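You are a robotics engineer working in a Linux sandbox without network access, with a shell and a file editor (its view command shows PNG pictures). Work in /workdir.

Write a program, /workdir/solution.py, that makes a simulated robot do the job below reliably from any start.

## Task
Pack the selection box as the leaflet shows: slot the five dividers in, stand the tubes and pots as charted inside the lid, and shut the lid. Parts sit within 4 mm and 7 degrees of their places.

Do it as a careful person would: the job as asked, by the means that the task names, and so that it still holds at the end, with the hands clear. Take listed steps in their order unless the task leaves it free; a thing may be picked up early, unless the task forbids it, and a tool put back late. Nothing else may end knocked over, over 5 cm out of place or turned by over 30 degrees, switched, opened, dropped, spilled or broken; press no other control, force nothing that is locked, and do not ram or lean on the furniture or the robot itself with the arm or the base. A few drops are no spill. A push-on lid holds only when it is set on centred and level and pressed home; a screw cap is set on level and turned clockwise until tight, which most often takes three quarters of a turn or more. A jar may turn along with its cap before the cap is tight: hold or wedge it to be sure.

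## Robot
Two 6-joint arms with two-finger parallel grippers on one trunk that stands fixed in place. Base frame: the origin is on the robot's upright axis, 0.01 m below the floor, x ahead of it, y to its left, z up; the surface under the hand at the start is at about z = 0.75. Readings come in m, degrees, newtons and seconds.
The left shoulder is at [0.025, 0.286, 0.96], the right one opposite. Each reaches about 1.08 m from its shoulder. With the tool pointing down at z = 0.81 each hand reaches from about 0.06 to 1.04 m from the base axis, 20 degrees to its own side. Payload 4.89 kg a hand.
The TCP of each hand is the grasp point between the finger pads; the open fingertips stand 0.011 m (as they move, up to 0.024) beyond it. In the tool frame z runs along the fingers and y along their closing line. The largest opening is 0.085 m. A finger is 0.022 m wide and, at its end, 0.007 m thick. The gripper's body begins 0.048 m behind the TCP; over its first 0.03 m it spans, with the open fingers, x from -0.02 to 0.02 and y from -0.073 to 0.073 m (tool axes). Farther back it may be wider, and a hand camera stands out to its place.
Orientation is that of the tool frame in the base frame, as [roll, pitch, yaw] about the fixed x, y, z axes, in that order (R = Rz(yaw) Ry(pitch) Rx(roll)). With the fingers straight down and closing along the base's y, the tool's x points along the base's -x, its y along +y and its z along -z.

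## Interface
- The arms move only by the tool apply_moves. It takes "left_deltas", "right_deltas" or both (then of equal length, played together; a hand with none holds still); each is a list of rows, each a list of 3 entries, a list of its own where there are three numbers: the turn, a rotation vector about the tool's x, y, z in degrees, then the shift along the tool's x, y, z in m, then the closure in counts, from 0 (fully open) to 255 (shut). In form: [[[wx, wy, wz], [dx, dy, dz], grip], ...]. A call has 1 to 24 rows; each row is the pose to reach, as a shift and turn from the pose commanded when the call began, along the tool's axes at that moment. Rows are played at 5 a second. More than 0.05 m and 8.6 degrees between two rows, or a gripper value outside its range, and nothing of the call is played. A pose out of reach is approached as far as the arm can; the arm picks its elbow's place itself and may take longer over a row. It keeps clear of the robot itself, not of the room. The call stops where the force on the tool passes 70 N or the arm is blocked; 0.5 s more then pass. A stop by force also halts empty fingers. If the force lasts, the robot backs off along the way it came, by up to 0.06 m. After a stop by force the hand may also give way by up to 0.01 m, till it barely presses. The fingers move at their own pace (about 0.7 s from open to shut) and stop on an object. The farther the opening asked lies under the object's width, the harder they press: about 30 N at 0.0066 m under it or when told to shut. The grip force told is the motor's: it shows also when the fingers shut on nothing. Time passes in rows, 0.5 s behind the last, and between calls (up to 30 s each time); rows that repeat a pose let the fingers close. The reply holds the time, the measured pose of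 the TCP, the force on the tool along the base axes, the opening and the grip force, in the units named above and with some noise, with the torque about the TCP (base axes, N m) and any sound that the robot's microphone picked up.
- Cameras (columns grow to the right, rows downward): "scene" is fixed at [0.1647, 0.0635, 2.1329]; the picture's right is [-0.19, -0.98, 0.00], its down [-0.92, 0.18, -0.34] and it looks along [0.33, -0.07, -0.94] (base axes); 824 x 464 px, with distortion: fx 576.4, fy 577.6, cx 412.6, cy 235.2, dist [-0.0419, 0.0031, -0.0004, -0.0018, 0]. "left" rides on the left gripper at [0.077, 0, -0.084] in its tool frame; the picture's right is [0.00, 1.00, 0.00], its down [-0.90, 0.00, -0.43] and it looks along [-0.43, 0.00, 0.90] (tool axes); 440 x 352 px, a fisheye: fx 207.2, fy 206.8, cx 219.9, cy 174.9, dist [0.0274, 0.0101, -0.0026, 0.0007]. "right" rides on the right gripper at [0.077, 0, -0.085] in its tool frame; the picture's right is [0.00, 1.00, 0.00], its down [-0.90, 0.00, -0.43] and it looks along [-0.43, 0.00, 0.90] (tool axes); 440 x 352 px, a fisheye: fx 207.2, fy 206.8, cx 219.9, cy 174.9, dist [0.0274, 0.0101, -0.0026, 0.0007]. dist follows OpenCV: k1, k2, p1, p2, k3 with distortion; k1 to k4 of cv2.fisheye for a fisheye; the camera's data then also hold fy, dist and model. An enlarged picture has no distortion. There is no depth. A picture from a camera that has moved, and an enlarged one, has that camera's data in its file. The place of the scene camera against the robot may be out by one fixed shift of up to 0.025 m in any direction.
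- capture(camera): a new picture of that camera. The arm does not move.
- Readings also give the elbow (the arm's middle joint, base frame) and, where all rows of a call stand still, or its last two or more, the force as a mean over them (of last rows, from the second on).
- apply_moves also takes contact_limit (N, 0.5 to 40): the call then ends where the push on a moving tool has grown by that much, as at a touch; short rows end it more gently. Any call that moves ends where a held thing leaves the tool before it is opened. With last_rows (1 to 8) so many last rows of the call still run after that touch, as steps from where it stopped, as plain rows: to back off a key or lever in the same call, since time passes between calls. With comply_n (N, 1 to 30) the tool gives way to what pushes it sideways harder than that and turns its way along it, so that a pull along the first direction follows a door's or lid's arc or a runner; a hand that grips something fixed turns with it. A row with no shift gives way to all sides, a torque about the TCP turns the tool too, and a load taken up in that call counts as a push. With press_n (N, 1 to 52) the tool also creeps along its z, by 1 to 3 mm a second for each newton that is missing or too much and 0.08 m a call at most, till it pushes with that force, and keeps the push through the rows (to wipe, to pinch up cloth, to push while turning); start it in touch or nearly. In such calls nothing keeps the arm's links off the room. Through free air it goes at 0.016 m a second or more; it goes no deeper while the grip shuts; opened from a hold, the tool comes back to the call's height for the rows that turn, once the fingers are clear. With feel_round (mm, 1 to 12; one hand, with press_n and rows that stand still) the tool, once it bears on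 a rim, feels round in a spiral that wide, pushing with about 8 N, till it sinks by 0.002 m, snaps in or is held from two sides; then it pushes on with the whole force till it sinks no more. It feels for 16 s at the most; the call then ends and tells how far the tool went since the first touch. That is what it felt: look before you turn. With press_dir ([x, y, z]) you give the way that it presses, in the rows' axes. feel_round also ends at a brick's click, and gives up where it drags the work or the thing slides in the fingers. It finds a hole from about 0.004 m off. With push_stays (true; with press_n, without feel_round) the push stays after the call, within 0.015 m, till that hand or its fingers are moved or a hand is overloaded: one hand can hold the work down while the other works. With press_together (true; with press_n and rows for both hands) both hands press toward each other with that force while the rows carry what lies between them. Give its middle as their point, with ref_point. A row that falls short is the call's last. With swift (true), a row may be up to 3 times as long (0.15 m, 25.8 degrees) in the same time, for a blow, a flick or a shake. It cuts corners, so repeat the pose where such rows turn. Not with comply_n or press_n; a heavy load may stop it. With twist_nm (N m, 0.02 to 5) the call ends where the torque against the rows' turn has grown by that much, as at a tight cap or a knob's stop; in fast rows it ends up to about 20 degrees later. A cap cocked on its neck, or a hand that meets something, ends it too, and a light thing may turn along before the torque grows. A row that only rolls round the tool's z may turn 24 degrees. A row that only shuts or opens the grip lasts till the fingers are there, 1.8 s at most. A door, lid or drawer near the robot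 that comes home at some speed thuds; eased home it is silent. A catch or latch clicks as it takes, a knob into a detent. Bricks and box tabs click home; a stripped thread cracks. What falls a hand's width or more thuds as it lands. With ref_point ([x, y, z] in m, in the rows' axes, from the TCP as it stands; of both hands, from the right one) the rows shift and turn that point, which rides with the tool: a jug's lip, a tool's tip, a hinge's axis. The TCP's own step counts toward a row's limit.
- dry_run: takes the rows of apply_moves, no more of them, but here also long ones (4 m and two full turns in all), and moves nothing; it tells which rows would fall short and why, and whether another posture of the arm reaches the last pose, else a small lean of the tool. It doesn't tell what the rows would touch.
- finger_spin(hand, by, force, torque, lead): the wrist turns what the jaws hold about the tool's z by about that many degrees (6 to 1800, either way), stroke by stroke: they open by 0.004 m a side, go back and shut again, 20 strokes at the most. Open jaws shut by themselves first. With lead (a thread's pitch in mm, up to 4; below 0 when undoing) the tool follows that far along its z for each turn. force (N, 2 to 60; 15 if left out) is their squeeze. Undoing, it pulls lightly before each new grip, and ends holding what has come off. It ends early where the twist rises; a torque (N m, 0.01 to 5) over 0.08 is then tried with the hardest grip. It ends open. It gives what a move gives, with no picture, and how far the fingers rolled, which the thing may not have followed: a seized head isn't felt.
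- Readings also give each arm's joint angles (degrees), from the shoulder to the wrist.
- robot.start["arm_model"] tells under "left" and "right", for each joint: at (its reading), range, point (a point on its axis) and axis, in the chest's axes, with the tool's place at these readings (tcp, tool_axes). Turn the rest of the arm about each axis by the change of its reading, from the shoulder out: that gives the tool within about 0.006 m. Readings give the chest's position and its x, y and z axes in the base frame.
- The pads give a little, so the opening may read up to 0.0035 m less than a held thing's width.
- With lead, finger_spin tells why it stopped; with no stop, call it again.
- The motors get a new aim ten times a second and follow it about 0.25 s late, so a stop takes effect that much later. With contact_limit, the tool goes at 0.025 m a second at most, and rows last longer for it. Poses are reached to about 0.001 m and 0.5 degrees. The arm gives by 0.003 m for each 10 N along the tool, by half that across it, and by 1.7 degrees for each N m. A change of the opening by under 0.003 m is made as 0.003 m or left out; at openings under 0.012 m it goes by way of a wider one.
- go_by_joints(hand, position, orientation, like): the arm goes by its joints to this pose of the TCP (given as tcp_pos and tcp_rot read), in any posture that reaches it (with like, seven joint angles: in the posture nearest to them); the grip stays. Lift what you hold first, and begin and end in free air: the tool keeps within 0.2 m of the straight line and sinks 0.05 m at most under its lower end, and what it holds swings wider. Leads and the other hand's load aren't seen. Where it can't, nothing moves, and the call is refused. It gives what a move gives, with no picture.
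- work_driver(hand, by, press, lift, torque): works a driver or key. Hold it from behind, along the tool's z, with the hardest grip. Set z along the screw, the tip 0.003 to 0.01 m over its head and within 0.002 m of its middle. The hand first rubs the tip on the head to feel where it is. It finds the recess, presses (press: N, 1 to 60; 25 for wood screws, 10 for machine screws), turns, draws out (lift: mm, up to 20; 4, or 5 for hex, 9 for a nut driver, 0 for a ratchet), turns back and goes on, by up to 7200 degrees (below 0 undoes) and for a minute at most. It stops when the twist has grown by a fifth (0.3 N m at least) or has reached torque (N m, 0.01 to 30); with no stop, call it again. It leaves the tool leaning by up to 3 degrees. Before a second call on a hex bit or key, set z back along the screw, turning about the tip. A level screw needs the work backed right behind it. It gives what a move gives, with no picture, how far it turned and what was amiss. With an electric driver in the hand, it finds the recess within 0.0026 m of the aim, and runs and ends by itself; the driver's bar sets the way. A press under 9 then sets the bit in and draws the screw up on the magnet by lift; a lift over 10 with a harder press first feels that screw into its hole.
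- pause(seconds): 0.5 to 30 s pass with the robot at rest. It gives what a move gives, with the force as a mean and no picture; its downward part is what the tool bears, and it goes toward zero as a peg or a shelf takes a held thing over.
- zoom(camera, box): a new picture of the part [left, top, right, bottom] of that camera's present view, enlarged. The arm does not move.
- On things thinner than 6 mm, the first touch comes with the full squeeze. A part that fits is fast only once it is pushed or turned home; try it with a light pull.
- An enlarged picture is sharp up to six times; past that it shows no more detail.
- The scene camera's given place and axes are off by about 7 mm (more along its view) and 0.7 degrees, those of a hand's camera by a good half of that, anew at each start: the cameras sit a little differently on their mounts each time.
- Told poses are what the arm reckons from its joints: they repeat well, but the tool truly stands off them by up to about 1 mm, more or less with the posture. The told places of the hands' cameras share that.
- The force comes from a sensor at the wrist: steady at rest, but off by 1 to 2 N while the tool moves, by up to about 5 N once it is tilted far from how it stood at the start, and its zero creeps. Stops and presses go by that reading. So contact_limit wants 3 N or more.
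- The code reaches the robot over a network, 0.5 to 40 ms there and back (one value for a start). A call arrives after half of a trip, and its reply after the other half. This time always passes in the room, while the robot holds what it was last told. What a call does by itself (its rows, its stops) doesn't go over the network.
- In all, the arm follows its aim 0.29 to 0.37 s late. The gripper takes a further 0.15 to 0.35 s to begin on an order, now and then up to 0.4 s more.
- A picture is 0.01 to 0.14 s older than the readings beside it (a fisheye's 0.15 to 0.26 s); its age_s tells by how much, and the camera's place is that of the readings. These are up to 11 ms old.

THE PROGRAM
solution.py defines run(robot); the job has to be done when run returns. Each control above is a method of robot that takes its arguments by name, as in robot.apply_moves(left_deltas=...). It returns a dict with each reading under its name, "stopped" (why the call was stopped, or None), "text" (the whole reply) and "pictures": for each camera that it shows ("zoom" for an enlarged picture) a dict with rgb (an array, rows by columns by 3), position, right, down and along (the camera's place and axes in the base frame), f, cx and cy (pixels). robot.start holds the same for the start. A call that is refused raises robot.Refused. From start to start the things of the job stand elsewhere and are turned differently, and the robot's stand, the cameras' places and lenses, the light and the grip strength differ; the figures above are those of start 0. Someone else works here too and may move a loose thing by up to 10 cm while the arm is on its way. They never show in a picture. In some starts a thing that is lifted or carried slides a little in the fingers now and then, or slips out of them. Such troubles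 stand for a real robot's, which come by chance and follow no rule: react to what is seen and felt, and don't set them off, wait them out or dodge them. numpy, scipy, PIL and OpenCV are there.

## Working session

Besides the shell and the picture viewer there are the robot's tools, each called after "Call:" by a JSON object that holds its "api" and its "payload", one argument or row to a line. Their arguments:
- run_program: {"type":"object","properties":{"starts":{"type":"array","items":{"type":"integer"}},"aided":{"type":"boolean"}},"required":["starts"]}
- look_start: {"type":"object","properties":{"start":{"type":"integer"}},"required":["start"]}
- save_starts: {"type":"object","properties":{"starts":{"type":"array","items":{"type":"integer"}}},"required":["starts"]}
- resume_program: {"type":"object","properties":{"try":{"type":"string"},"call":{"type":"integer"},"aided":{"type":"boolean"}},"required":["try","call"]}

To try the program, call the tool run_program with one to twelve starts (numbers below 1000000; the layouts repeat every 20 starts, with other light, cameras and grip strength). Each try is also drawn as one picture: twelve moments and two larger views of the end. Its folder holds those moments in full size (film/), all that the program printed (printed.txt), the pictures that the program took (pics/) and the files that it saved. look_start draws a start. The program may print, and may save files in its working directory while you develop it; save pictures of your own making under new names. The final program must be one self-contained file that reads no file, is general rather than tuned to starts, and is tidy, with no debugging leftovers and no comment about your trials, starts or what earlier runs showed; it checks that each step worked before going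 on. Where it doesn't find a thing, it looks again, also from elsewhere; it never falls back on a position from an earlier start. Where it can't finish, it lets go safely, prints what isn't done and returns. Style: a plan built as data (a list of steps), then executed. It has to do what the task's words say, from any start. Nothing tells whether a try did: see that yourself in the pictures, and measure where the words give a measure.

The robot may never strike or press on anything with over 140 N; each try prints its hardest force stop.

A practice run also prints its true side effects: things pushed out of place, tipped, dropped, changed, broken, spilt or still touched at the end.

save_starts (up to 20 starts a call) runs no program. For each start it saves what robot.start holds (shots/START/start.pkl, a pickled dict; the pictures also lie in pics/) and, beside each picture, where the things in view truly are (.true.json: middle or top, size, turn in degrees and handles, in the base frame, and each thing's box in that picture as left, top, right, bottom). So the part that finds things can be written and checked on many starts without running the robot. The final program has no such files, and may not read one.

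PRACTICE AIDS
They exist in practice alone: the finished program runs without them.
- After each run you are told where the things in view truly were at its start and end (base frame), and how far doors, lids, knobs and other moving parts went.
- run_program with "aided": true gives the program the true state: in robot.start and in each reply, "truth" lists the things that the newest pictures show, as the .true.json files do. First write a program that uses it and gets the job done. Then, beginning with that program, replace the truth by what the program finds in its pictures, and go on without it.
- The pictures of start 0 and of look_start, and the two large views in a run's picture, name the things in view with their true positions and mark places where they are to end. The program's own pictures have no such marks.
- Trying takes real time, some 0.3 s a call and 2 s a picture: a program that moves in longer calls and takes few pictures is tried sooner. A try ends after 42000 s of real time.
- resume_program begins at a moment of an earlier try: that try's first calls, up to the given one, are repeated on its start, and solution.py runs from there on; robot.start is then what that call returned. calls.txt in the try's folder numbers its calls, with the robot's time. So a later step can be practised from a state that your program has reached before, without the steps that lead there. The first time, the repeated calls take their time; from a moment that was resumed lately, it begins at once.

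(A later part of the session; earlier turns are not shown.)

```bash
cd /workdir && cat src/50_bench.py
```

```text
# ---------------------------------------------------------------- the bench and ways across it

class Bench:
    """What is known of the things on the bench, and how the arms get about between them."""

    def __init__(self, robot):
        self.arms = [Arm(robot, "left"), Arm(robot, "right")]
        self.table, self.box, self.holder, self.leaflet = NOMINAL_TABLE, None, None, None
        self.lid_angle = LID_OPEN
        self.dividers = [Divider("long divider", LONG_HALF)]
        self.dividers += [Divider("short divider", SHORT_HALF) for _ in SHORT_SEATS_X]
        self.sweets = {(kind, colour): Sweet(kind, colour) for kind in ("tube", "pot") for colour in IS_COLOUR}
        self.parts = self.dividers + list(self.sweets.values())

    def set_box(self, pose):
        for part in self.parts:
            if part.packed:
                part.pose = pose @ inverse(self.box) @ part.pose
        self.box = pose

    def lid(self, opened):
        """The lid's frame: origin on the hinge, the free edge toward -y, the top toward z."""
        return self.box @ shift(0, BOX_Y, BOX_TOP) @ turn("x", -opened)

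    def lid_solid(self, opened):
        return Solid(self.lid(opened), (-BOX_X, -2 * BOX_Y, 0), (BOX_X, 0, LID_DEPTH))

    def seats(self):
        """Where the dividers stand in the holder, the long one first."""
        return [self.holder @ shift(0, LONG_SEAT, HOLDER_TOP)] + [
            self.holder @ shift(x, SHORT_SEAT_Y, HOLDER_TOP) @ turn("z", 90) for x in SHORT_SEATS_X]

    def ground(self, point):
        """The height of what a thing at that point would stand on."""
        for pose, halves, height in ((self.box, (BOX_X, BOX_Y), BOX_FLOOR), (self.holder, HOLDER_HALF, HOLDER_TOP)):
            if pose is not None and (abs(apply(inverse(pose), point)[:2]) < halves).all():
                return self.table + height
        return self.table

    def holding(self, part):
        return next((arm for arm in self.arms if arm.load is part), None)

    def solids(self, *without):
        """All obstacles but the named fixtures and the given parts."""
        found = {"table": [Solid(np.eye(4), (-1, -2, 0), (2, 2, self.table))]}
        if self.box is None:
            found["unknown"] = [Solid(np.eye(4), (WORK_X[0], -2, 0), (2, 2, self.table + 0.27))]
        else:
            found["lid"] = [self.lid_solid(self.lid_angle)]
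            found["box"] = [Solid(self.box @ turn("z", yaw), low, (BOX_X, BOX_Y, BOX_TOP)) for yaw in (0, 180)
                            for low in ((BOX_X - WALL - RIB, -BOX_Y, 0), (-BOX_X, BOX_Y - WALL - RIB, 0))]
            found["box"].append(Solid(self.box, (-BOX_X, -BOX_Y, 0), (BOX_X, BOX_Y, BOX_FLOOR)))
        if self.holder is not None:
            found["holder"] = [Solid(self.holder, (-HOLDER_HALF, -HOLDER_HALF, 0),
                                     (HOLDER_HALF, HOLDER_HALF, HOLDER_TOP))]
            found["holder"] += [Solid(seat @ shift(x * side), (-0.011, -0.0085, 0), (0.011, 0.0085, 0.01))
                                for seat, x in zip(self.seats(), HOLDER_BLOCKS) for side in (-1, 1)]
        if self.leaflet is not None:
            found["leaflet"] = [Solid(self.leaflet @ turn("y", LEAFLET_LEAN), (0, -LEAFLET_HALF, 0),
                                      (0.15, LEAFLET_HALF, LEAFLET_LENGTH))]
        for part in self.parts:
            if part.pose is not None and not self.holding(part):
                found[part] = [part.solid()]
        return [solid for key, some in found.items() if key not in without for solid in some]

    def screens(self, *without):
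        return self.solids("unknown", "table", "holder", *without)

    def clearance(self, arm, poses, body, solids):
        """For each tool pose, the least gap from the arm to an obstacle (-1 out of reach)."""
        poses = np.asarray(poses)
        span, _, links = arm.posture(poses)
        gaps, ok = np.full(len(poses), -1.0), np.isfinite(span)
        of_links = np.min([solid.gap(links[ok]) for solid in solids], (0, 2)) - LINK_RADIUS
        gaps[ok] = np.minimum(least_gaps(poses[ok], body, solids), of_links)
        return gaps

    def lean(self, pose):
        """How far the way up from a pose goes aside for each metre: the open lid overhangs its back."""
        if self.box is not None:
            x, y, _ = apply(inverse(self.box), pose[:3, 3])
            if abs(x) < BOX_X + 0.08 and BOX_Y < y < 0.2:
                return 0.45 * self.box[:3, 1]
        return np.zeros(3)

    def raised(self, arm, pose, height, leaning):
        """The pose lifted to a height over the bench, drawn in as far as the reach needs."""
        inward = unit((arm.shoulder - pose[:3, 3]) * (1, 1, 0))
        rise = max(0.0, self.table + height - pose[2, 3])
        up = rise * UP + leaning * min(rise, 0.1) * self.lean(pose)
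        options = [shift(*up + inward * pull) @ pose for pull in np.arange(0, 0.25, 0.015)]
        return options[int(np.argmax(arm.posture(options)[0] < MAX_SPAN - 0.006))]

    def routes(self, arm, goal):
        """Lists of poses by which to get to the goal, the shortest first."""
        yield []
        heights = (0.11, 0.13, 0.16, 0.19, 0.22, 0.26, 0.31, 0.36)
        leanings = {False, self.lean(arm.aim).any() or self.lean(goal).any()}
        for detour, height, leaning in itertools.product((False, True), heights, leanings):
            ends = [self.raised(arm, pose, height, leaning) for pose in (arm.aim, goal)]
            middle = (0.55, 0.2 * arm.side, self.table + height)
            yield ends[:1] + [frame(pose[:3, :3], middle) for pose in ends if detour] + ends[1:]

    def travel(self, arm, goal):
        """Takes the hand to the goal by the lowest way that is clear."""
        body = arm.body() if arm.load else np.vstack([arm.body(), arm.body(arm.opening)])
        solids, start = self.solids() + [self.other(arm).obstacle()], arm.aim
        end_gaps = self.clearance(arm, [start, goal], body, solids)
        best = (-0.012, None)
        for vias in self.routes(arm, goal):
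            stops = [start] + vias + [goal]
            stops = [b for a, b in zip(stops, stops[1:]) if distance(a, b) > 1e-4 or angle(a, b) > 0.02]
            if not stops:
                return
            rows = np.array([row for a, b in zip([start] + stops, stops) for row in arm.leg(a, b, 0.015)])
            wanted = np.min([np.minimum(0.024, gap + 0.15 * norm(rows[:, :3, 3] - end[:3, 3])) - 0.002
                             for gap, end in zip(end_gaps, (start, goal))], 0)
            gaps = self.clearance(arm, rows, body, solids)
            slack = (gaps - wanted).min()
            if slack > best[0] and (gaps >= np.minimum(wanted, 0.003)).all():
                best = (slack, stops)
            if slack >= 0:
                break
        if best[1] is None:
            raise Trouble(f"no clear way for the {arm.name} hand")
        arm.move(*best[1])

    def park(self, arm):
        rest = shift(0.33, 0.64 * arm.side, NOMINAL_TABLE + 0.34) @ pointing(30 * arm.side)
        if distance(arm.aim, rest) > 0.02:
            self.travel(arm, rest)

    def go(self, arm, goal):
        """Takes the hand to the goal, with the other arm out of the way."""
        self.park(self.other(arm))
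        self.travel(arm, goal)

    def other(self, arm):
        return self.arms[1 - self.arms.index(arm)]

    def viewpoints(self, arm, points, ranges, screens):
        """Clear poses from which to look at the points: (tool pose, slant of the view, which show)."""
        middle, options = (points.min(0) + points.max(0)) / 2, []
        for heading, tilt, slant, far in itertools.product(range(0, 360, 30), (-25, 0, 18, 35), (8, 22), ranges):
            sight = apply(turn("y", -slant), (0, 0, far)) + arm.camera[:3, 3]
            options.append((shift(*middle) @ pointing(heading, tilt) @ shift(*-sight), abs(tilt + slant)))
        body, poses = arm.body(), [pose for pose, _ in options]
        clear = self.clearance(arm, poses, body, self.solids()) > 0.04
        clear &= arm.posture(poses)[0] < MAX_SPAN - 0.008
        for pose, slant in itertools.compress(options, clear):
            arm.lens.pose, arm.lens.screen = pose @ arm.camera, moved_balls(pose, body[:-1])
            yield pose, slant, arm.lens.sees(points, screens)

    def look_at(self, points, ranges, screens=None, arms=None, weights=None, slant=0, unlike=(), over=0.0):
        """Brings the best placed camera to where it sees most of the points, from another side
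        than the views 'unlike' and with the hand at least 'over' the bench; returns the arm and its view."""
        weights = np.ones(len(points)) if weights is None else weights
        middle, choices = points.mean(0), []
        for arm in arms or self.arms:
            for pose, view_slant, seen in self.viewpoints(arm, points, ranges, screens or self.screens()):
                if pose[2, 3] < self.table + over:
                    continue
                side = unit((pose @ arm.camera)[:3, 3] - middle)
                apart = min([norm(side - unit(view.eye - middle)) for view in unlike] + [0.8])
                choices.append((10 * (1 - weights[seen].sum() / weights.sum()) + abs(view_slant - slant) / 40
                                - 6 * apart + distance(arm.aim, pose) + angle(arm.aim, pose) / 200, arm, pose))
        if not choices:
            raise Trouble("no camera can be brought there")
        _, arm, pose = min(choices, key=lambda choice: choice[0])
        self.go(arm, pose)
        return arm, arm.picture(surround(points, 0.025))


def surround(points, margin):
    return (np.asarray(points)[:, None] + circle(margin, 0, 8)).reshape(-1, 3)
```

```bash
cd /workdir && cat src/60_survey.py
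```

```text
# ---------------------------------------------------------------- finding things

class Survey(Bench):
    """Finds the things and keeps track of them."""

    def __init__(self, robot):
        super().__init__(robot)
        self.chart, self.landmarks = {}, None
        self.overviews = [View(p, white_gains(p["rgb"])) for p in robot.start["pictures"].values()]

    def overview(self, arm, x, y):
        self.go(arm, shift(x, y, self.table + 0.36) @ pointing(0))
        return arm.picture()

    def search(self, name, pattern, yaws, least):
        """The rough pose of a fixture: from the last overviews, or else from new ones."""
        stands = [(arm, x, y * arm.side) for x, y in ((0.55, 0.1), (0.7, 0.3)) for arm in self.arms]
        while True:
            if self.overviews:
                pose, score = spot(self.overviews, pattern, self.table, yaws)
                dbg('search', name, pose[:2, 3], yaw_of(pose), score)
                if score > least:
                    return pose
            if not stands:
                raise Trouble(f"the {name} is not to be seen")
            self.overviews = [self.overview(*stands.pop(0))]

    def fit_box(self, views, reach, height_error=0.0, mount_freedom=(0,) * 6):
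        freedom = (reach / 2, reach / 2, height_error, 0, 0, 200 * reach)
        fit = fit_outline(views, [BOX_SHAPE], self.box, freedom, reach, self.screens("box", *self.dividers),
                          mount_freedom=mount_freedom)
        dbg('fit_box', apply(inverse(self.box), fit.pose[:3, 3]) * 1e3, wrap(yaw_of(fit.pose) - yaw_of(self.box)), fit.share, fit.count)
        return fit

    def whiten(self, arm, view):
        """Balances the hand's camera on the grey bench around the box."""
        around = apply(self.box, lattice(np.linspace(-0.16, 0.16, 33), np.linspace(-0.09, 0.09, 19), [0]))
        around = around[view.sees(around, [self.lid_solid(LID_OPEN), Solid(self.box, (-0.135, -0.065, -0.01),
                                                                         (0.135, 0.09, BOX_TOP))])]
        if len(around) > 20:
            arm.gains = arm.gains * view.whiten(around)

    def box_points(self):
        return apply(self.box, lattice(np.linspace(-BOX_X, BOX_X, 5), (-BOX_Y, 0, BOX_Y - 0.006), [BOX_TOP]))

    def find_leaflet(self):
        yaws = range(-44, 45, 2)
        rough = self.search("leaflet", LEAFLET_PATTERN, yaws[::2], 0.45)
        points = apply(rough @ turn("y", LEAFLET_LEAN), lattice([0], np.linspace(-0.27, 0.27, 7), (-0.03, 0.1, 0.22)))
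        _, view = self.look_at(points, (0.42, 0.5, 0.58), slant=30)
        pose, score = spot([view], LEAFLET_PATTERN, self.table, yaws)
        dbg('leaflet', pose[:2, 3], yaw_of(pose), score)
        if score < 0.45:
            self.overviews = []
            raise Trouble("the leaflet is not where it seemed to be")
        self.leaflet = pose

    def find_box(self):
        self.set_box(self.search("box", BOX_PATTERN, range(0, 360, 4), 0.35))
        self.look_at_box()

    def look_at_box(self):
        """Corrects the box's place, if it is known to within some centimetres."""
        points = surround(self.box_points(), 0.015)
        arm, view = self.look_at(points, (0.33, 0.4), self.screens("box", *self.parts))
        self.whiten(arm, view)
        for reach in (0.03, 0.008):
            fit = self.fit_box([view], reach, 0.0 if self.chart else 0.015)
            self.set_box(fit.pose)
        if fit.share < 0.6:
            self.overviews = []
            raise Trouble("the box is not where it seemed to be")
        self.table = self.box[2, 3]

    def calibrate(self, arm):
        """Finds how a hand's camera truly sits, from unlike views of the box."""
        views, used = [], []
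        options = [(pose, seen.mean() - slant / 400) for pose, slant, seen
                   in self.viewpoints(arm, self.box_points(), (0.28, 0.36), self.screens("box"))]
        for _ in range(5):
            pose, _ = max(options, key=lambda option: 150 * option[1] + min(
                [angle(option[0], p) + 60 * norm(option[0][:3, 2] - p[:3, 2]) for p in used], default=0))
            used.append(pose)
        headings = arm.posture(used + [arm.aim])[1]
        order = np.argsort(headings[:-1])
        for k in order if headings[-1] < headings[:-1].mean() else order[::-1]:
            self.go(arm, used[k])
            views.append(arm.picture(surround(apply(self.box, BOX_SHAPE.corners), 0.025)))
            self.whiten(arm, views[-1])
        fit = self.fit_box(views, 0.016, 0.01, (0.004,) * 3 + (0.5,) * 3)
        dbg('mount', fit.remount[:3, 3] * 1e3, Rotation.from_matrix(fit.remount[:3, :3]).as_rotvec(degrees=True), 'box', fit.pose[:3, 3], yaw_of(fit.pose))
        if fit.share < 0.6:
            self.overviews = []
            self.find_box()
            raise Trouble("the views of the box do not agree")
        arm.mount, self.table = arm.mount @ fit.remount, fit.pose[2, 3]
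        self.set_box(fit.pose)
        for view in views:
            self.scan(view)

    def read_chart(self):
        """Reads which sweet goes where: rings are tubes and discs are pots."""
        cells = list(itertools.product((1, -1), range(-2, 3)))
        marks = np.array([(0.045 * column, -0.0535 - 0.0208 * row, LID_DEPTH - WALL) for row, column in cells])
        lid = self.lid(self.lid_angle)
        rim = [Solid(lid, (-BOX_X, y, 0), (BOX_X, y + WALL, LID_DEPTH)) for y in (-2 * BOX_Y, -WALL)]
        rim.append(Solid(lid, (-BOX_X, -2 * BOX_Y, LID_DEPTH), (BOX_X, 0, LID_DEPTH + 0.01)))
        rim += [Solid(lid, (x, -2 * BOX_Y, 0), (x + WALL, 0, LID_DEPTH)) for x in (-BOX_X, BOX_X - WALL)]
        _, view = self.look_at(apply(lid, surround(marks, 0.01)), (0.28, 0.36), screens=rim, slant=50)
        for cell, mark in zip(cells, marks):
            ring, middle = (view.colours(apply(lid, mark + circle(r, 0))) for r in (0.01, 0.002))
            colour = max(IS_COLOUR, key=lambda name: IS_COLOUR[name](ring).mean())
            self.chart[cell] = ("pot" if IS_COLOUR[colour](middle).mean() > 0.5 else "tube", colour)
            dbg('chart', cell, self.chart[cell], IS_COLOUR[colour](ring).mean(), IS_COLOUR[colour](middle).mean())
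        if set(self.chart.values()) != set(self.sweets):
            raise Trouble("the chart could not be read")

    def find_holder(self):
        rough = self.search("divider holder", HOLDER_PATTERN, range(0, 90, 5), 0.3)
        points = apply(rough, lattice(*[np.linspace(-0.1, 0.1, 5)] * 2, [0.035]))
        _, view = self.look_at(points, (0.3, 0.38))
        self.holder = spot([view], HOLDER_PATTERN, self.table, range(0, 90, 3))[0]
        fit = fit_outline([view], [HOLDER_SHAPE], self.holder, (0.01, 0.01, 0, 0, 0, 5), 0.015, self.screens())
        dbg('fit_holder', fit.share, fit.count)
        if fit.share < 0.5:
            self.holder, self.overviews = None, []
            raise Trouble("the divider holder is not where it seemed to be")

        def filled(yaw):
            self.holder = fit.pose @ turn("z", yaw)
            top = lattice(np.linspace(-0.04, 0.04, 30), [0], [DIVIDER_HEIGHT])
            return sum(is_pale(view.colours(apply(seat, top))).mean() for seat in self.seats())
        dbg('filled', [round(filled(y), 2) for y in range(0, 360, 90)])
        self.holder = fit.pose @ turn("z", max(range(0, 360, 90), key=filled))
        for divider, seat in zip(self.dividers, self.seats()):
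            divider.pose = seat
        self.scan(view)

    def scan(self, view):
        """Updates the loose sweets from a view; returns those that it shows standing."""
        fits, screens = {}, self.screens(*self.parts)
        for kind, colour, point in cap_candidates(view, self.table + 0.0435):
            sweet = self.sweets[kind, colour]
            if sweet.packed or self.holding(sweet) or not view.sees([point], screens)[0]:
                continue
            fit = fit_outline([view], sweet.shapes, shift(*point[:2], self.ground(point)),
                              (0.004, 0.004, 0, 0, 0, 0), 0.005, screens)
            dbg('  cand', sweet.name, fit.pose[:3, 3], fit.share, fit.count)
            if fit.share > 0.45 and fit.count > (fits[sweet].count if sweet in fits else 45):
                fits[sweet] = fit
        for sweet, fit in fits.items():
            sweet.pose = fit.pose
        return list(fits)

    def refit(self, view, part, reach=0.003):
        """Corrects a part's place on the level from a view; returns whether it showed there."""
        about = shift(*(part.pose @ part.middle)[:3, 3]) @ turn("z", yaw_of(part.pose))
        freedom = np.array([reach, reach, 0, 0, 0, 1.5])
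        if slope(part.pose[:3, 2]) < 5:     # a cap shows no turn, and a divider's edge hardly its ends
            freedom[0 if isinstance(part, Divider) else 5] = 0
        fit = fit_outline([view], part.shapes, part.pose, freedom, reach, self.screens(part), about)
        dbg('refit', part.name, (fit.pose - part.pose)[:2, 3] * 1e3, fit.share, fit.count, 'TRUE', true_off(part, fit.pose))
        shown = fit.share > 0.33 and fit.count > 25
        if shown:
            part.pose = fit.pose
        return shown

    def silhouette(self, view, part):
        match = part.colour_test(view.smooth)
        if isinstance(part, Divider):       # in the box and on the holder nothing else is pale
            for backdrop in (Solid(self.box, (0.004 - BOX_X, 0.004 - BOX_Y, 0.004), (BOX_X - 0.004, BOX_Y - 0.004, 0.028)),
                             Solid(self.holder, (-0.076, -0.076, 0.003), (0.076, 0.076, 0.005))):
                match |= is_pale(view.smooth) & np.isfinite(backdrop.entry(view.eye, view.rays()))
        others = [other for other in self.parts if other.colour_test is not part.colour_test]
        return Silhouette(view, match, self.table, self.solids(part), self.screens("box", part, *others))

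    def locate(self, part, near):
        """Works out how a part lies near a point from three views, if it is there."""
        size = np.ptp(part.skin[:, :3], axis=0).max()
        points, views = surround(surround([near], size / 3), 0.015 + size / 4), []
        for slant in (0, 40, 40):
            views.append(self.look_at(points, (0.2 + size / 3, 0.34), slant=slant, unlike=views)[1])
            self.scan(views[-1])
            if part.pose is not None:
                return
        part.pose = self.pose_in(views, part, near)

    def pose_in(self, views, part, near):
        """The pose near a point in which the views show the part, or None."""
        silhouettes = [self.silhouette(view, part) for view in views]
        grid = lattice(*[np.arange(-0.08, 0.08, 0.004) + x for x in near[:2]], self.table + np.arange(0, 0.07, 0.004))
        votes = sum(one.view.at(one.view.project(grid.reshape(-1, 18, 3)), cv2.blur(np.float32(one.mask), (15, 15)))
                    for one in silhouettes).ravel().astype(float) ** 4 + 1e-9
        chance = np.random.default_rng(0)
        guesses = np.array([shift(*middle) @ turn("z", chance.uniform(0, 360))
                            @ turn("y", chance.choice((0, 0, chance.uniform(-70, 70))))
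                            @ turn("x", chance.choice((0, 90, 90, 180, chance.uniform(0, 180))))
                            for middle in chance.choice(grid, 2500, p=votes / votes.sum())]) @ inverse(part.middle)
        pose, support = match_silhouettes(silhouettes, part.skin, guesses, self.table)
        fits = [fit_outline(views, part.shapes, guess, (0.002,) * 3 + (4,) * 3, 0.003, self.screens(), guess @ part.middle)
                for guess in (pose, part.flipped(pose))]
        fit = max(fits, key=lambda one: part.right_way_up(views, one.pose))
        dbg('LOCATE', part.name, support * 1e6, fit.share, fit.count, [round(float(part.right_way_up(views, f.pose)), 1) for f in fits], slope(fit.pose[:3, 2]), 'TRUE', true_off(part, fit.pose))
        if support < 1e-4 or fit.share < 0.4:
            return None
        if isinstance(part, Sweet):         # turned about its axis so that its x points up
            return fit.pose @ turn("z", math.degrees(math.atan2(fit.pose[2, 1], fit.pose[2, 0])))
        return fit.pose

    def find(self, parts, near, spread):
        """Looks over the bench, outward from a point, till each of the parts has been seen."""
        places = bench_grid(self.table + 0.03, 0.03, (0.33, 1.15), (-0.6, 0.65)).reshape(-1, 3)
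        fixtures = self.screens("box", *self.parts)
        places = places[np.min([solid.gap(places) for solid in fixtures], 0) > 0.01]
        odds, tried = np.exp(-norm((places - near)[:, :2]) / spread), []
        close = norm(places[:, None] - places) < 0.16
        for look in range(14):
            if all(part.pose is not None for part in parts):
                return
            group = close[(close @ odds).argmax()]
            _, view = self.look_at(places[group], (0.33, 0.42), fixtures, weights=odds[group], over=0.2)
            self.scan(view)
            shown = view.sees(surround(places, 0.015), fixtures).reshape(len(places), -1)
            odds[shown.all(1)] *= 0.01
            odds[group] *= 0.5
            for part in parts:
                if part.pose is None and (part.last_seen is not None or look > 5):
                    patches = self.silhouette(view, part).patches(self.table + 0.02, 1.5e-4)
                    dbg('patches', part.name, patches[:, :2])
                    for patch in sorted(patches, key=lambda point: norm(point - near))[:2]:
                        if part.pose is None and all(norm(patch - other) > 0.03 for other in tried):
                            tried.append(patch)
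                            self.locate(part, patch)
        missing = [part.name for part in parts if part.pose is None]
        if missing:
            raise Trouble("not to be seen: " + ", ".join(missing))

    def find_sweets(self):
        self.find(list(self.sweets.values()), self.box[:3, 3] + (0, -0.15, 0), 0.15)
        self.landmarks = np.array([part.pose[:2, 3] for part in self.parts] + list(self.box_points()[:, :2]))
```

```bash
cd /workdir && sed -n 1,330p src/70_pack.py
```

```text
# ---------------------------------------------------------------- choosing grips

# Ways up from a part: how far the hand first goes aside, how far its rise then slants, and
# whether it backs away from the lid as it rises.
STRAIGHT = ((0, 0, False),)
UPRIGHT = STRAIGHT + ((0, 0, True),)
SLANTING = UPRIGHT + ((0, 20, False), (0, -20, False))
FROM_UNDER_THE_LID = tuple((aside, 0, False) for aside in (-0.07, -0.045, -0.025, 0.025, 0.045, 0.07))


@dataclass
class Stand:
    """How a hand comes down on a part, or on the part's place."""
    tool: np.ndarray       # the tool's pose in the frame of the part or place
    aside: np.ndarray      # from there to where the hand begins to rise
    lift: np.ndarray       # from there to where it hovers
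    cost: float
    opening: float = 0.0
    heading: float = 0.0

    def low(self, pose):
        return pose @ self.tool

    def knee(self, pose):
        return shift(*self.aside) @ self.low(pose)

    def high(self, pose):
        return shift(*self.lift) @ self.knee(pose)


class Planner(Survey):
    """Chooses the arm, the grip and the way for each carry."""

    def stands(self, arm, part, pose, grasp, openings, ways=STRAIGHT):
        """The clear ways to have the hand, with this grasp, on the part if it were at the pose."""
        options, lean = [], self.lean(pose)
        for yaw, (aside, slant, backs) in itertools.product(part.yaws, ways):
            tool = turn("z", yaw) @ grasp.tool
            _, closing, along = (pose @ tool)[:3, :3].T
            across = unit(np.cross(closing, UP))
            rise = np.cross(across, closing)
            off_the_lid = aside * across @ self.box[:3, 1] >= 0.7 * abs(aside) and (lean.any() or not backs)
            if slope(-along) < 66 and rise[2] > 0.55 and off_the_lid:
                knee = aside * across + (0.1 * abs(aside) + 0.012 * backs) * rise
                lift = 0.05 * (rise + math.tan(math.radians(slant)) * across + backs * lean)
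                cost = (abs(slant) + slope(-along)) / 30 + 3 * abs(closing[2]) + 30 * norm(knee)
                options.append(Stand(tool, knee, lift, cost))
        if not options:
            return []
        paths = np.array([[shift(*grasp.graze * unit(o.lift) + a * o.aside + b * o.lift) @ o.low(pose)
                           for a, b in ((0, 0), (1, 0), (1, 0.33), (1, 0.67), (1, 1))] for o in options])
        spans, headings, _ = arm.posture(paths.reshape(-1, 4, 4))
        spans, headings = spans.reshape(-1, 5).max(1), headings[::5]
        reached = np.flatnonzero(np.isfinite(spans))
        if not len(reached):
            return []
        paths, found = paths[reached], []
        beyond = [shift(*rise * (UP + lean)) @ paths[:, -1:] for rise in (0.04, 0.08)]
        onward = np.concatenate([paths, *beyond], 1)
        load = moved_balls(inverse(grasp.tool), part.balls)
        fixed, tall = self.solids(part, "lid"), self.solids(part, "lid", "table", "box", "holder", *self.dividers)
        lid, first = [self.lid_solid(LID_OPEN)], int(ways is FROM_UNDER_THE_LID)
        load_clear = ((least_gaps(paths, load, tall).min(1) > -0.003)
                      & (least_gaps(onward[:, first:], load, lid).min(1) > 0.002))
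        for rank, opening in enumerate(openings):
            hand = arm.body(opening)
            to_lid = least_gaps(onward, hand, lid)
            push = np.maximum(0.004 - to_lid[:, 0], 0)
            if first:       # the light box gives way to a hand that meets its lid from behind
                to_lid[:, 0] = np.where(push < 0.035, 0.05, 0)
            least = self.clearance(arm, paths.reshape(-1, 4, 4), hand, fixed).reshape(-1, 5).min(1)
            room = np.minimum(least_gaps(paths, hand, tall).min(1), to_lid.min(1) - 0.002)
            clear = (np.minimum(least, room) > 0.0015) & load_clear
            costs = (rank + 0.02 / np.clip(room, 0.001, 0.025) + 500 * push
                     + 100 * np.maximum(spans[reached] - 0.8, 0))
            found += [replace(options[k], cost=options[k].cost + cost, opening=opening, heading=headings[k])
                      for k, cost in zip(reached[clear], costs[clear])]
        return found

    def ways_down(self, arm, part, grasp, poses):
        """The (stand, pose) pairs with which a part so held can be set down at one of the poses."""
        return [(stand, pose) for pose in poses for stand in self.stands(arm, part, pose, grasp, [grasp.release])]

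    def best_way_down(self, arm, poses):
        heading = arm.posture([arm.aim])[1][0]
        return min(self.ways_down(arm, arm.load, arm.grasp, poses), default=None,
                   key=lambda way: carry_cost(heading, way[0]))

    def free_spots(self, part, near):
        """Some bare spots between the things on the bench, within reach of both arms if may be."""
        border = cv2.convexHull(np.float32(self.landmarks))
        spots = np.array([spot for spot in bench_grid(self.table, 0.02).reshape(-1, 3)
                          if cv2.pointPolygonTest(border, spot[:2].tolist(), False) >= 0])
        room = np.min([solid.gap(spots + z * UP) for solid in self.solids("table", part) for z in (0.01, 0.1)], 0)
        reach = np.max([norm((spots - arm.shoulder)[:, :2]) for arm in self.arms], 0)
        costs = 2 * norm((spots - near)[:, :2]) + 10 * np.maximum(reach - 0.85, 0) - 40 * np.minimum(room, 0.1)
        for _ in range(3):
            best = spots[costs.argmin()]
            costs[norm(spots - best) < 0.07] = np.inf
            yield best

    def rests(self, part, near):
        """Lists of poses at which the part may be left on the bench, the better kind first."""
        spots, solids = list(self.free_spots(part, near)), self.solids("table", part)
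        for attitudes in part.attitudes():
            poses = np.array([shift(*spot) @ attitude for spot in spots for attitude in attitudes])
            yield poses[least_gaps(poses, part.balls, solids) > 0.015]

    def final_grasps(self, arm, part):
        """The grasps with which the arm can put the part in its place, at the cost of doing so."""
        found = []
        for grasp in part.grasps():
            costs = [stand.cost for stand, _ in self.ways_down(arm, part, grasp, [self.box @ part.place])]
            found += [replace(grasp, tool=turn("z", yaw) @ grasp.tool, cost=grasp.cost + min(costs))
                      for yaw in part.yaws if costs]
        return sorted(found, key=lambda grasp: grasp.cost)

    def second_grasps(self, giver, grasp, finals):
        """Those of the grasps 'finals' that the other hand can take beside the giver's."""
        first = [Cluster(moved_balls(grasp.tool @ shift(z=-back), giver.body(grasp.release))) for back in (0, 0.02)]
        for final in finals:
            way = [final.tool @ shift(z=-back) for back in (0, 0.02, 0.05)]
            if (least_gaps(way, self.other(giver).body(final.openings[0]), first).min() > 0.007
                    and grasp.tool[:3, 2] @ final.tool[:3, 2] < 0.6):
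                yield final

    def meeting(self, giver, final):
        """The best pose in the air for the giver's part to be taken over at, or None."""
        taker, tools = self.other(giver), (giver.grasp.tool, final.tool)
        apart = unit(tools[0][:3, 2] - tools[1][:3, 2])
        third = unit(np.cross(apart, tools[0][:3, 2] + tools[1][:3, 2] + 0.01 * tools[0][:3, 1]))
        level = frame(np.array([giver.side * third, -giver.side * apart, np.cross(apart, third)]))
        choices = list(itertools.product(self.free_spots(giver.load, np.array([0.55, 0, 0])), (0.08, 0.12, 0.17, 0.24),
                                         (0, 25, -25, 50, -50), (0, -25, 25, -50), (0, 20, -20)))
        poses = np.array([shift(*spot + z * UP) @ turn("z", yaw) @ turn("y", pitch) @ turn("x", roll) @ level
                          for spot, z, yaw, pitch, roll in choices])
        costs = np.array([15 * z + (abs(yaw) + abs(pitch) + abs(roll)) / 50 for _, z, yaw, pitch, roll in choices])
        links = []
        for arm, tool, body in zip((giver, taker), tools, (giver.body(), taker.body(0.03))):
            for back in (0.06, 0):
                at = poses @ tool @ shift(z=-back)
                spans, _, centres = arm.posture(at)
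                costs[(self.clearance(arm, at, body, self.solids()) < 0.025) | (spans > 0.8)] = np.inf
            links.append(centres)
        costs[norm(links[0][:, :, None] - links[1][:, None]).min((1, 2)) < 0.16] = np.inf
        return poses[costs.argmin()] if np.isfinite(costs.min()) else None

    def best_pick(self, part, grasps, ways, onward):
        """The best (arm, grasp, stand) to take the part with, given what it costs to go on."""
        best = (np.inf, None)
        for grasp, arm in itertools.product(grasps, self.arms):
            base = grasp.cost + distance(arm.aim, part.pose)
            tilt = min(slope(-(part.pose @ turn("z", yaw) @ grasp.tool)[:3, 2]) for yaw in part.yaws)
            if base + 1.6 + tilt / 30 < best[0]:
                picks = self.stands(arm, part, part.pose, grasp, grasp.openings, ways)
                if picks and base + 0.8 + min(pick.cost for pick in picks) < best[0]:
                    for pick, cost in zip(picks, onward(arm, grasp, picks)):
                        if base + pick.cost + cost < best[0]:
                            best = (base + pick.cost + cost, (arm, grasp, pick))
        return best[1]

    def plan_pick(self, part):
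        """Takes the part so that it can go straight in, else to the other hand, else to a bare spot."""
        def down_at(poses):
            def costs(arm, grasp, picks):
                puts = [stand for stand, _ in self.ways_down(arm, part, grasp, poses)]
                return [min((carry_cost(pick.heading, put) for put in puts), default=np.inf) for pick in picks]
            return costs

        def handed_over(finals):
            def costs(arm, grasp, picks):
                final = next(self.second_grasps(arm, grasp, finals[arm]), None)
                return [final.cost + abs(pick.heading) / 200 if final else np.inf for pick in picks]
            return costs

        def schemes(ways):
            """The grasps to choose from and what it costs to go on with them, the simplest first."""
            grasps = part.grasps() + part.odd_grasps()
            if slope(part.pose[:3, 2]) < 25:
                yield part.grasps(), down_at([self.box @ part.place])
            if isinstance(part, Divider):
                yield grasps, handed_over({arm: self.final_grasps(self.other(arm), part) for arm in self.arms})
            for rests in self.rests(part, part.pose[:3, 3]):
                yield grasps, down_at(rests)

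        for ways in (SLANTING if isinstance(part, Sweet) else UPRIGHT, FROM_UNDER_THE_LID):
            for grasps, onward in schemes(ways):
                plan = self.best_pick(part, grasps, ways, onward)
                if plan:
                    return plan
        raise Trouble(f"no hand can get at the {part.name}")


def carry_cost(heading, put):
    return put.cost + abs(put.heading - heading) / 60 + abs(put.heading) / 300


# ---------------------------------------------------------------- packing

class Packer(Planner):
    """Carries the parts to their places and shuts the lid."""

    def approach(self, arm, part, stand):
        """Brings the hand over a loose part; returns whether it and its neighbours are as thought."""
        before = {other: other.pose for other in self.parts}
        outline = apply(part.pose, part.balls[:, :3])
        eye = (stand.high(part.pose) @ arm.camera)[:3, 3]
        hidden = self.lid_solid(LID_OPEN).hides(eye, outline).mean() > 0.15 or norm(stand.aside) > 0
        arm.opening = stand.opening
        if hidden or slope(unit(eye - part.pose[:3, 3])) > 60:
            view = self.look_at(surround(outline, 0.01), (0.2, 0.28, 0.36), self.screens(part), [arm])[1]
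        else:
            self.go(arm, stand.high(part.pose))
            view = arm.picture(surround(outline, 0.05 if isinstance(part, Sweet) else 0.02))
        if part not in self.scan(view) and not self.refit(view, part):
            part.lose(part.pose)
            return False
        for other, pose in before.items():
            if other.pose is not None and (pose is None or distance(pose, other.pose) > 0.006):
                return False
        if distance(arm.aim, stand.high(part.pose)) > 0.01 or angle(arm.aim, stand.high(part.pose)) > 5:
            self.go(arm, stand.high(part.pose))
            arm.settle()
        return True

    def take(self, part):
        """Finds the part, picks it up and returns the arm that holds it."""
        for _ in range(4):
            if part.pose is None:
                self.find([part], part.last_seen, 0.06)
            arm, grasp, stand = self.plan_pick(part)
            dbg('PLAN', part.name, arm.name, stand.cost, 'tilt', slope(-stand.low(part.pose)[:3, 2]), 'w', grasp.width, grasp.tool[0, 3], stand.heading, stand.opening, stand.aside)
            if self.approach(arm, part, stand):
                break
            dbg('MOVED', part.name)
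        else:
            raise Trouble(f"the {part.name} could not be made out")
        low, knee, high = stand.low(part.pose), stand.knee(part.pose), stand.high(part.pose)
        way = (knee, low) if norm(stand.aside) else (low,)
        touched = any(arm.feel(goal, 5 if grasp.graze else 8, 0.002 if grasp.graze else 0.005) for goal in way)
        short = distance(arm.pose, low)
        if touched and short < grasp.graze + 0.003:
            arm.move(shift(*0.0015 * unit(stand.lift)) @ arm.pose, stride=0.003)
        held = short < grasp.graze + 0.003 and arm.seize(part, grasp)
        dbg('gripped', touched, short, arm.width, arm.reading[arm.name + '_finger_force'])
        if held:
            self.correct_hold(arm, low @ inverse(grasp.tool))
        else:
            arm.grip(stand.opening)
            part.lose(part.pose)
        arm.move(*way[:-1], high, stride=0.015)
        if norm(stand.aside[:2]) > 0.02:
            self.look_at_box()
        if not held:
            raise Trouble(f"the fingers missed the {part.name}")
        return arm

    def correct_hold(self, arm, pose):
        """Takes it that the held part is at the pose, as far as it can be between the pads."""
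        pads = arm.pose @ shift(z=0.015)
        change = inverse(pads) @ pose @ inverse(arm.load_pose) @ pads
        pitch = math.degrees(math.atan2(change[0, 2], change[2, 2]))
        slide = pads @ shift(change[0, 3], 0, change[2, 3]) @ turn("y", pitch) @ inverse(pads)
        arm.grasp.tool = inverse(slide @ arm.load_pose) @ arm.pose

    def check_hold(self, arm, other_views=()):
        """Sees how the part sits in the fingers, for it may have slid."""
        part = arm.load
        view = arm.picture(surround(apply(arm.load_pose, part.balls[:, :3]), 0.015), of_load=True)
        edge_on = arm.grasp.width < 2 * CARD and not other_views
        freedom = (0.003, 0.0005, 0.0005, 0.3, 0, 0.3) if edge_on else (0.002, 0.0005, 0.004, 0.3, 4, 0.3)
        fits = [fit_outline([view, *other_views], part.shapes, shift(z=-slid) @ arm.load_pose, freedom, 0.005,
                            about=arm.pose @ shift(z=0.015)) for slid in ((0,) if edge_on else (0, 0.004))]
        fit = max(fits, key=lambda one: one.count)
        dbg('in_hand', part.name, apply(inverse(arm.load_pose), fit.pose[:3, 3]) * 1e3, angle(arm.load_pose, fit.pose), fit.share, fit.count, 'was', true_off(part, arm.load_pose), 'TRUE', true_off(part, fit.pose))
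        if fit.share > 0.4:
            self.correct_hold(arm, fit.pose)

    def hand_over(self, giver):
        """Passes a divider to the other hand, held ready to go in; returns whether that can be done."""
        part, taker = giver.load, self.other(giver)
        finals = self.second_grasps(giver, giver.grasp, self.final_grasps(taker, part))
        meetings = ((final, self.meeting(giver, final)) for final in itertools.islice(finals, 6))
        final, pose = next((one for one in meetings if one[1] is not None), (None, None))
        if final is None:
            return False
        dbg('HANDOVER', giver.name, pose[:3, 3], final.tool[:3, 3])
        self.go(giver, pose @ giver.grasp.tool)
        taker.opening = final.openings[0]
        self.travel(taker, pose @ final.tool @ shift(z=-0.06))
        view = taker.picture(surround(apply(pose, part.balls[:, :3]), 0.025))
        view.screen = np.vstack([view.screen, moved_balls(giver.pose, giver.body(giver.width))])
        self.check_hold(giver, [view])
        grip = giver.load_pose @ final.tool
        if taker.feel(grip, 5, 0.005) or not taker.seize(part, final):
            taker.grip(final.openings[0])
            taker.move(grip @ shift(z=-0.06), stride=0.015)
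            raise Trouble(f"the {part.name} could not be handed over")
        giver.let_go()
        giver.move(giver.aim @ shift(z=-0.06), stride=0.015)
        return True

    def check_box(self, view):
        """Corrects the box's place from a close view, or finds it anew if it has been moved."""
        for reach in (0.005, 0.02):
            fit = self.fit_box([view], reach)
            if fit.share > 0.7:
                self.set_box(fit.pose)
                return
        self.overviews = []
        self.find_box()
        raise Trouble("the box had moved")

    def lower(self, arm, low, limits=(6,)):
        """Lowers the load till it bears, harder while it is far up; returns how far over 'low' it is."""
        if not arm.feel(shift(z=0.04) @ low, 6):
            arm.settle()
        for limit in limits:
            arm.feel(shift(z=-0.003) @ low, limit)
            dbg('seat', (arm.pose[:3, 3] - low[:3, 3]) * 1e3, arm.width)
            if arm.pose[2, 3] - low[2, 3] < 0.017:
                break
        return arm.pose[2, 3] - low[2, 3]

    def leave(self, arm, stand, pose):
        part = arm.load
        arm.let_go()
        part.pose = pose
```

```bash
cd /workdir && sed -n 331,800p src/70_pack.py
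```

```text
        arm.move(shift(*stand.lift) @ arm.aim, stride=0.015)

    def put_aside(self, arm):
        """Sets the load down on a bare spot of the bench."""
        ways = (self.best_way_down(arm, rests) for rests in self.rests(arm.load, arm.load_pose[:3, 3]))
        stand, pose = next(filter(None, ways), (None, None))
        if stand is None:
            raise Trouble(f"there is no room to set the {arm.load.name} down")
        dbg('ASIDE', arm.load.name, pose[:3, 3], slope(pose[:3, 2]), slope(-stand.low(pose)[:3, 2]))
        self.go(arm, stand.high(pose))
        pose = stand.low(pose) @ inverse(arm.grasp.tool)
        self.check_hold(arm)
        if self.lower(arm, pose @ arm.grasp.tool) > 0.012:
            arm.move(shift(z=0.05) @ arm.aim, stride=0.015)
            self.scan(self.look_at(surround([pose[:3, 3]], 0.06), (0.3, 0.38))[1])
            raise Trouble("something stands on the spot that seemed bare")
        self.leave(arm, stand, pose)

    def put_in(self, arm, stand):
        """Lowers the load into its place in the box and lets go of it."""
        part = arm.load
        self.go(arm, stand.high(self.box @ part.place))
        place = stand.low(part.place) @ inverse(arm.grasp.tool)
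        self.check_box(arm.picture(apply(self.box, BOX_SHAPE.corners)))
        self.check_hold(arm)
        divider = isinstance(part, Divider)
        for offset in (0, 0.002, -0.002) if divider else (0,):
            low = self.box @ place @ shift(offset) @ arm.grasp.tool
            if self.lower(arm, low, (6, 10, 14) if divider else (6,)) < (0.02 if divider else 0.009):
                break
            arm.move(shift(z=0.05) @ low, stride=0.015)
        else:
            raise Trouble(f"the {part.name} does not go down into its place")
        self.leave(arm, stand, self.box @ part.place)
        self.verify(part, arm.picture(apply(self.box, BOX_SHAPE.corners)), 0.004 if divider else 0.0027)
        if divider and part.packed and not self.press_home(arm, part):
            part.lose(part.pose)
        dbg('PLACED', part.name, true_off(part, self.box @ part.place), part.packed)

    def press_home(self, arm, divider):
        """Presses lightly on a divider's middle; returns whether its top is as low as it should be."""
        along = arm.aim[:3, 2]
        top = apply(self.box @ divider.place, (0, 0, divider.height + 0.011 * norm(along[:2])))
        low = frame(arm.aim[:3, :3], top) @ shift(z=-fingertip(0.0))
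        start = shift(z=0.025) @ low
        if self.clearance(arm, [low, start], arm.body(0.0), [self.lid_solid(LID_OPEN)]).min() < 0.002:
            low = shift(z=low[2, 3] - arm.aim[2, 3]) @ arm.aim
            start = shift(z=0.025) @ low
        arm.opening = 0.0
        arm.move(start, stride=0.015)
        arm.feel(shift(z=-0.002) @ low, 8)
        height = arm.pose[2, 3] - low[2, 3]
        dbg('pressed', height * 1e3)
        arm.move(shift(z=0.035) @ low, stride=0.015)
        return height < 0.003

    def verify(self, part, view, tolerance):
        """Decides from a view of the box whether the part is in its place."""
        part.packed = True
        self.check_box(view)
        if self.refit(view, part, 0.005):
            part.packed = distance(part.pose, self.box @ part.place) < tolerance
        else:
            part.lose(part.pose)

    def pack(self, part):
        """Brings the part to its place, by way of the other hand or the bench where it has to."""
        for _ in range(6):
            if part.packed:
                return
            arm = self.holding(part) or self.take(part)
            way = self.best_way_down(arm, [self.box @ part.place])
            if way:
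                self.put_in(arm, way[0])
            elif not (isinstance(part, Divider) and self.hand_over(arm)):
                self.put_aside(arm)
        if not part.packed:
            raise Trouble(f"the {part.name} does not come to stand in its place")

    def slot_divider(self, half, place):
        """Puts a divider of that half length in the place: the one in hand, else one that stands."""
        if not any(one.packed and one.place is place for one in self.dividers):
            loose = [one for one in self.dividers if one.half == half and not one.packed]
            for one in loose:
                if one.pose is None:
                    self.find([one], one.last_seen, 0.06)
            divider = min(loose, key=lambda one: (not self.holding(one), slope(one.pose[:3, 2]) > 10))
            divider.place = place
            self.pack(divider)

    def fill_cell(self, row, column):
        sweet = self.sweets[self.chart[row, column]]
        sweet.place = shift(column * PITCH, row * PITCH / 2, BOX_FLOOR)
        self.pack(sweet)

    def inspect(self):
        """Looks over the packed box and puts right any sweet that is out of its place."""
        for sweet in self.sweets.values():
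            self.pack(sweet)
        _, view = self.look_at(self.box_points(), (0.26, 0.32), self.screens("box", *self.parts))
        for sweet in self.sweets.values():
            self.verify(sweet, view, 0.0027)
        dbg('INSPECT', [None if s.pose is None else round(distance(s.pose, self.box @ s.place) * 1e3, 1) for s in self.sweets.values()])
        for sweet in self.sweets.values():
            if not sweet.packed:
                sweet.pose = self.box @ sweet.place
                arm, _ = self.look_at(apply(sweet.pose, circle(sweet.radius, sweet.height)), (0.22, 0.28))
                self.verify(sweet, arm.picture(apply(self.box, BOX_SHAPE.corners)), 0.003)
                self.pack(sweet)

    def lid_way(self, arm, x, hand):
        """Poses of the shut fingers, turned like the hand, that follow the lid's back as it shuts."""
        body, way = arm.body(0.0), []
        for opened in (124, *range(110, -1, -10)):
            tips = apply(self.lid(opened), lattice([x], [-0.076], LID_DEPTH + np.arange(0, 0.05, 0.001)))
            poses = np.array([frame(hand[:3, :3], tip) for tip in tips]) @ shift(z=-fingertip(0.0))
            free = self.clearance(arm, poses, body, [self.lid_solid(opened)]) > -0.0005
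            if not free.any():
                return None
            way.append(poses[free.argmax()])
        way = [shift(z=0.05) @ way[0]] + way + [shift(z=0.06) @ way[-1]]
        room = self.clearance(arm, way, body, self.solids("lid", "box", *self.parts)).min()
        spans, headings, _ = arm.posture(way)
        return way if room > 0.012 and spans.max() < MAX_SPAN - 0.004 and np.ptp(headings) < 90 else None

    def shut_lid(self):
        """Pushes the lid over from behind and presses it till its catch holds it."""
        def awkwardness(choice):
            arm, x, heading, tilt = choice
            return (abs(tilt) / 10 + 20 * abs(x) + (heading % 180 != 90) + distance(arm.aim, self.box)
                    + abs(wrap(yaw_of(self.box) + heading)) / 300)
        if any(part.pose is None or self.holding(part) or distance(part.pose, self.box @ part.place) > 0.008
               for part in self.parts):
            raise Trouble("not everything is in the box")
        choices = itertools.product(self.arms, (0, -0.05, 0.05), range(0, 360, 45), (0, 15, -15, 30, -30, 40))
        ways = ((arm, self.lid_way(arm, x, self.box @ pointing(heading, tilt)))
                for arm, x, heading, tilt in sorted(choices, key=awkwardness))
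        arm, way = next((one for one in ways if one[1]), (None, None))
        if arm is None:
            raise Trouble("no hand can get behind the lid")
        rows = [row for a, b in zip(way, way[1:-1]) for row in arm.leg(a, b, 0.01)]
        for force in (8, 20, 40):
            arm.opening = 0.0
            self.go(arm, way[0])
            arm.settle()
            arm.play(rows + [shift(z=-0.0005 * force) @ rows[-1]], contact_limit=force)
            dbg('lid end', (arm.pose[:3, 3] - rows[-1][:3, 3]) * 1e3)
            arm.move(shift(z=0.06) @ arm.aim)
            if self.lid_is_shut():
                self.lid_angle = 0.0
                return
        raise Trouble("the lid does not stay shut")

    def lid_is_shut(self):
        """Whether the lid's walls are seen to sit on the box at the front."""
        wall = lattice(np.linspace(-0.11, 0.11, 23), [-BOX_Y], [BOX_TOP + 0.004])
        ends = lattice((-BOX_X, BOX_X), np.linspace(-0.04, -0.01, 10), [BOX_TOP + 0.004])
        points, shut = apply(self.box, np.vstack([wall, ends])), [self.lid_solid(0.0)]
        _, view = self.look_at(points, (0.26, 0.32), shut, slant=45)
        seen = points[view.sees(points, shut)]
        dbg('lid shut?', len(seen), len(seen) and is_mint(view.colours(seen + 0.006 * UP)).mean())
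        return len(seen) > 0 and is_mint(view.colours(seen + 0.006 * UP)).mean() > 0.6

    def clear_hands(self):
        """Sets down whatever is held and parks both arms."""
        for arm in self.arms:
            if arm.load:
                self.put_aside(arm)
        for arm in self.arms:
            self.park(arm)


# ---------------------------------------------------------------- the plan

@dataclass
class Step:
    name: str
    action: Callable
    arguments: tuple = ()
    attempts: int = 4
    vital: bool = True      # whether the later steps depend on it


def make_plan(packer):
    plan = [Step("find the leaflet", packer.find_leaflet),
            Step("find the box", packer.find_box),
            Step("calibrate the right camera", packer.calibrate, (packer.arms[1],)),
            Step("calibrate the left camera", packer.calibrate, (packer.arms[0],)),
            Step("find the dividers", packer.find_holder),
            Step("read the chart in the lid", packer.read_chart),
            Step("find the tubes and pots", packer.find_sweets),
            Step("slot in the long divider", packer.slot_divider, (LONG_HALF, shift(z=BOX_FLOOR)))]
    plan += [Step(f"slot in short divider {k + 1}", packer.slot_divider,
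                  (SHORT_HALF, shift((k - 1.5) * PITCH, 0, BOX_FLOOR) @ turn("z", 90))) for k in range(4)]
    plan += [Step(f"fill cell {column + 3} of the {name} row", packer.fill_cell, (row, column))
             for row, name in ((1, "back"), (-1, "front")) for column in range(-2, 3)]
    return plan + [Step("check the packing", packer.inspect, attempts=2, vital=False),
                   Step("shut the lid", packer.shut_lid, attempts=2)]


def attempt(step, refusal):
    """Carries a step out, again if it goes wrong; returns whether it worked."""
    for _ in range(step.attempts):
        try:
            step.action(*step.arguments)
            return True
        except (Trouble, refusal) as trouble:
            print(f"{step.name}: {trouble}")
            dbg('FAIL', step.name, trouble)
    return False


def run(robot):
    packer = Packer(robot)
    plan, undone = make_plan(packer), []
    for step in plan:
        if any(failed.vital for failed in undone) or not attempt(step, robot.Refused):
            undone.append(step)
    attempt(Step("clear the hands", packer.clear_hands), robot.Refused)
    print("Not done: " + "; ".join(step.name for step in undone) if undone else "The box is packed and shut.")
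```

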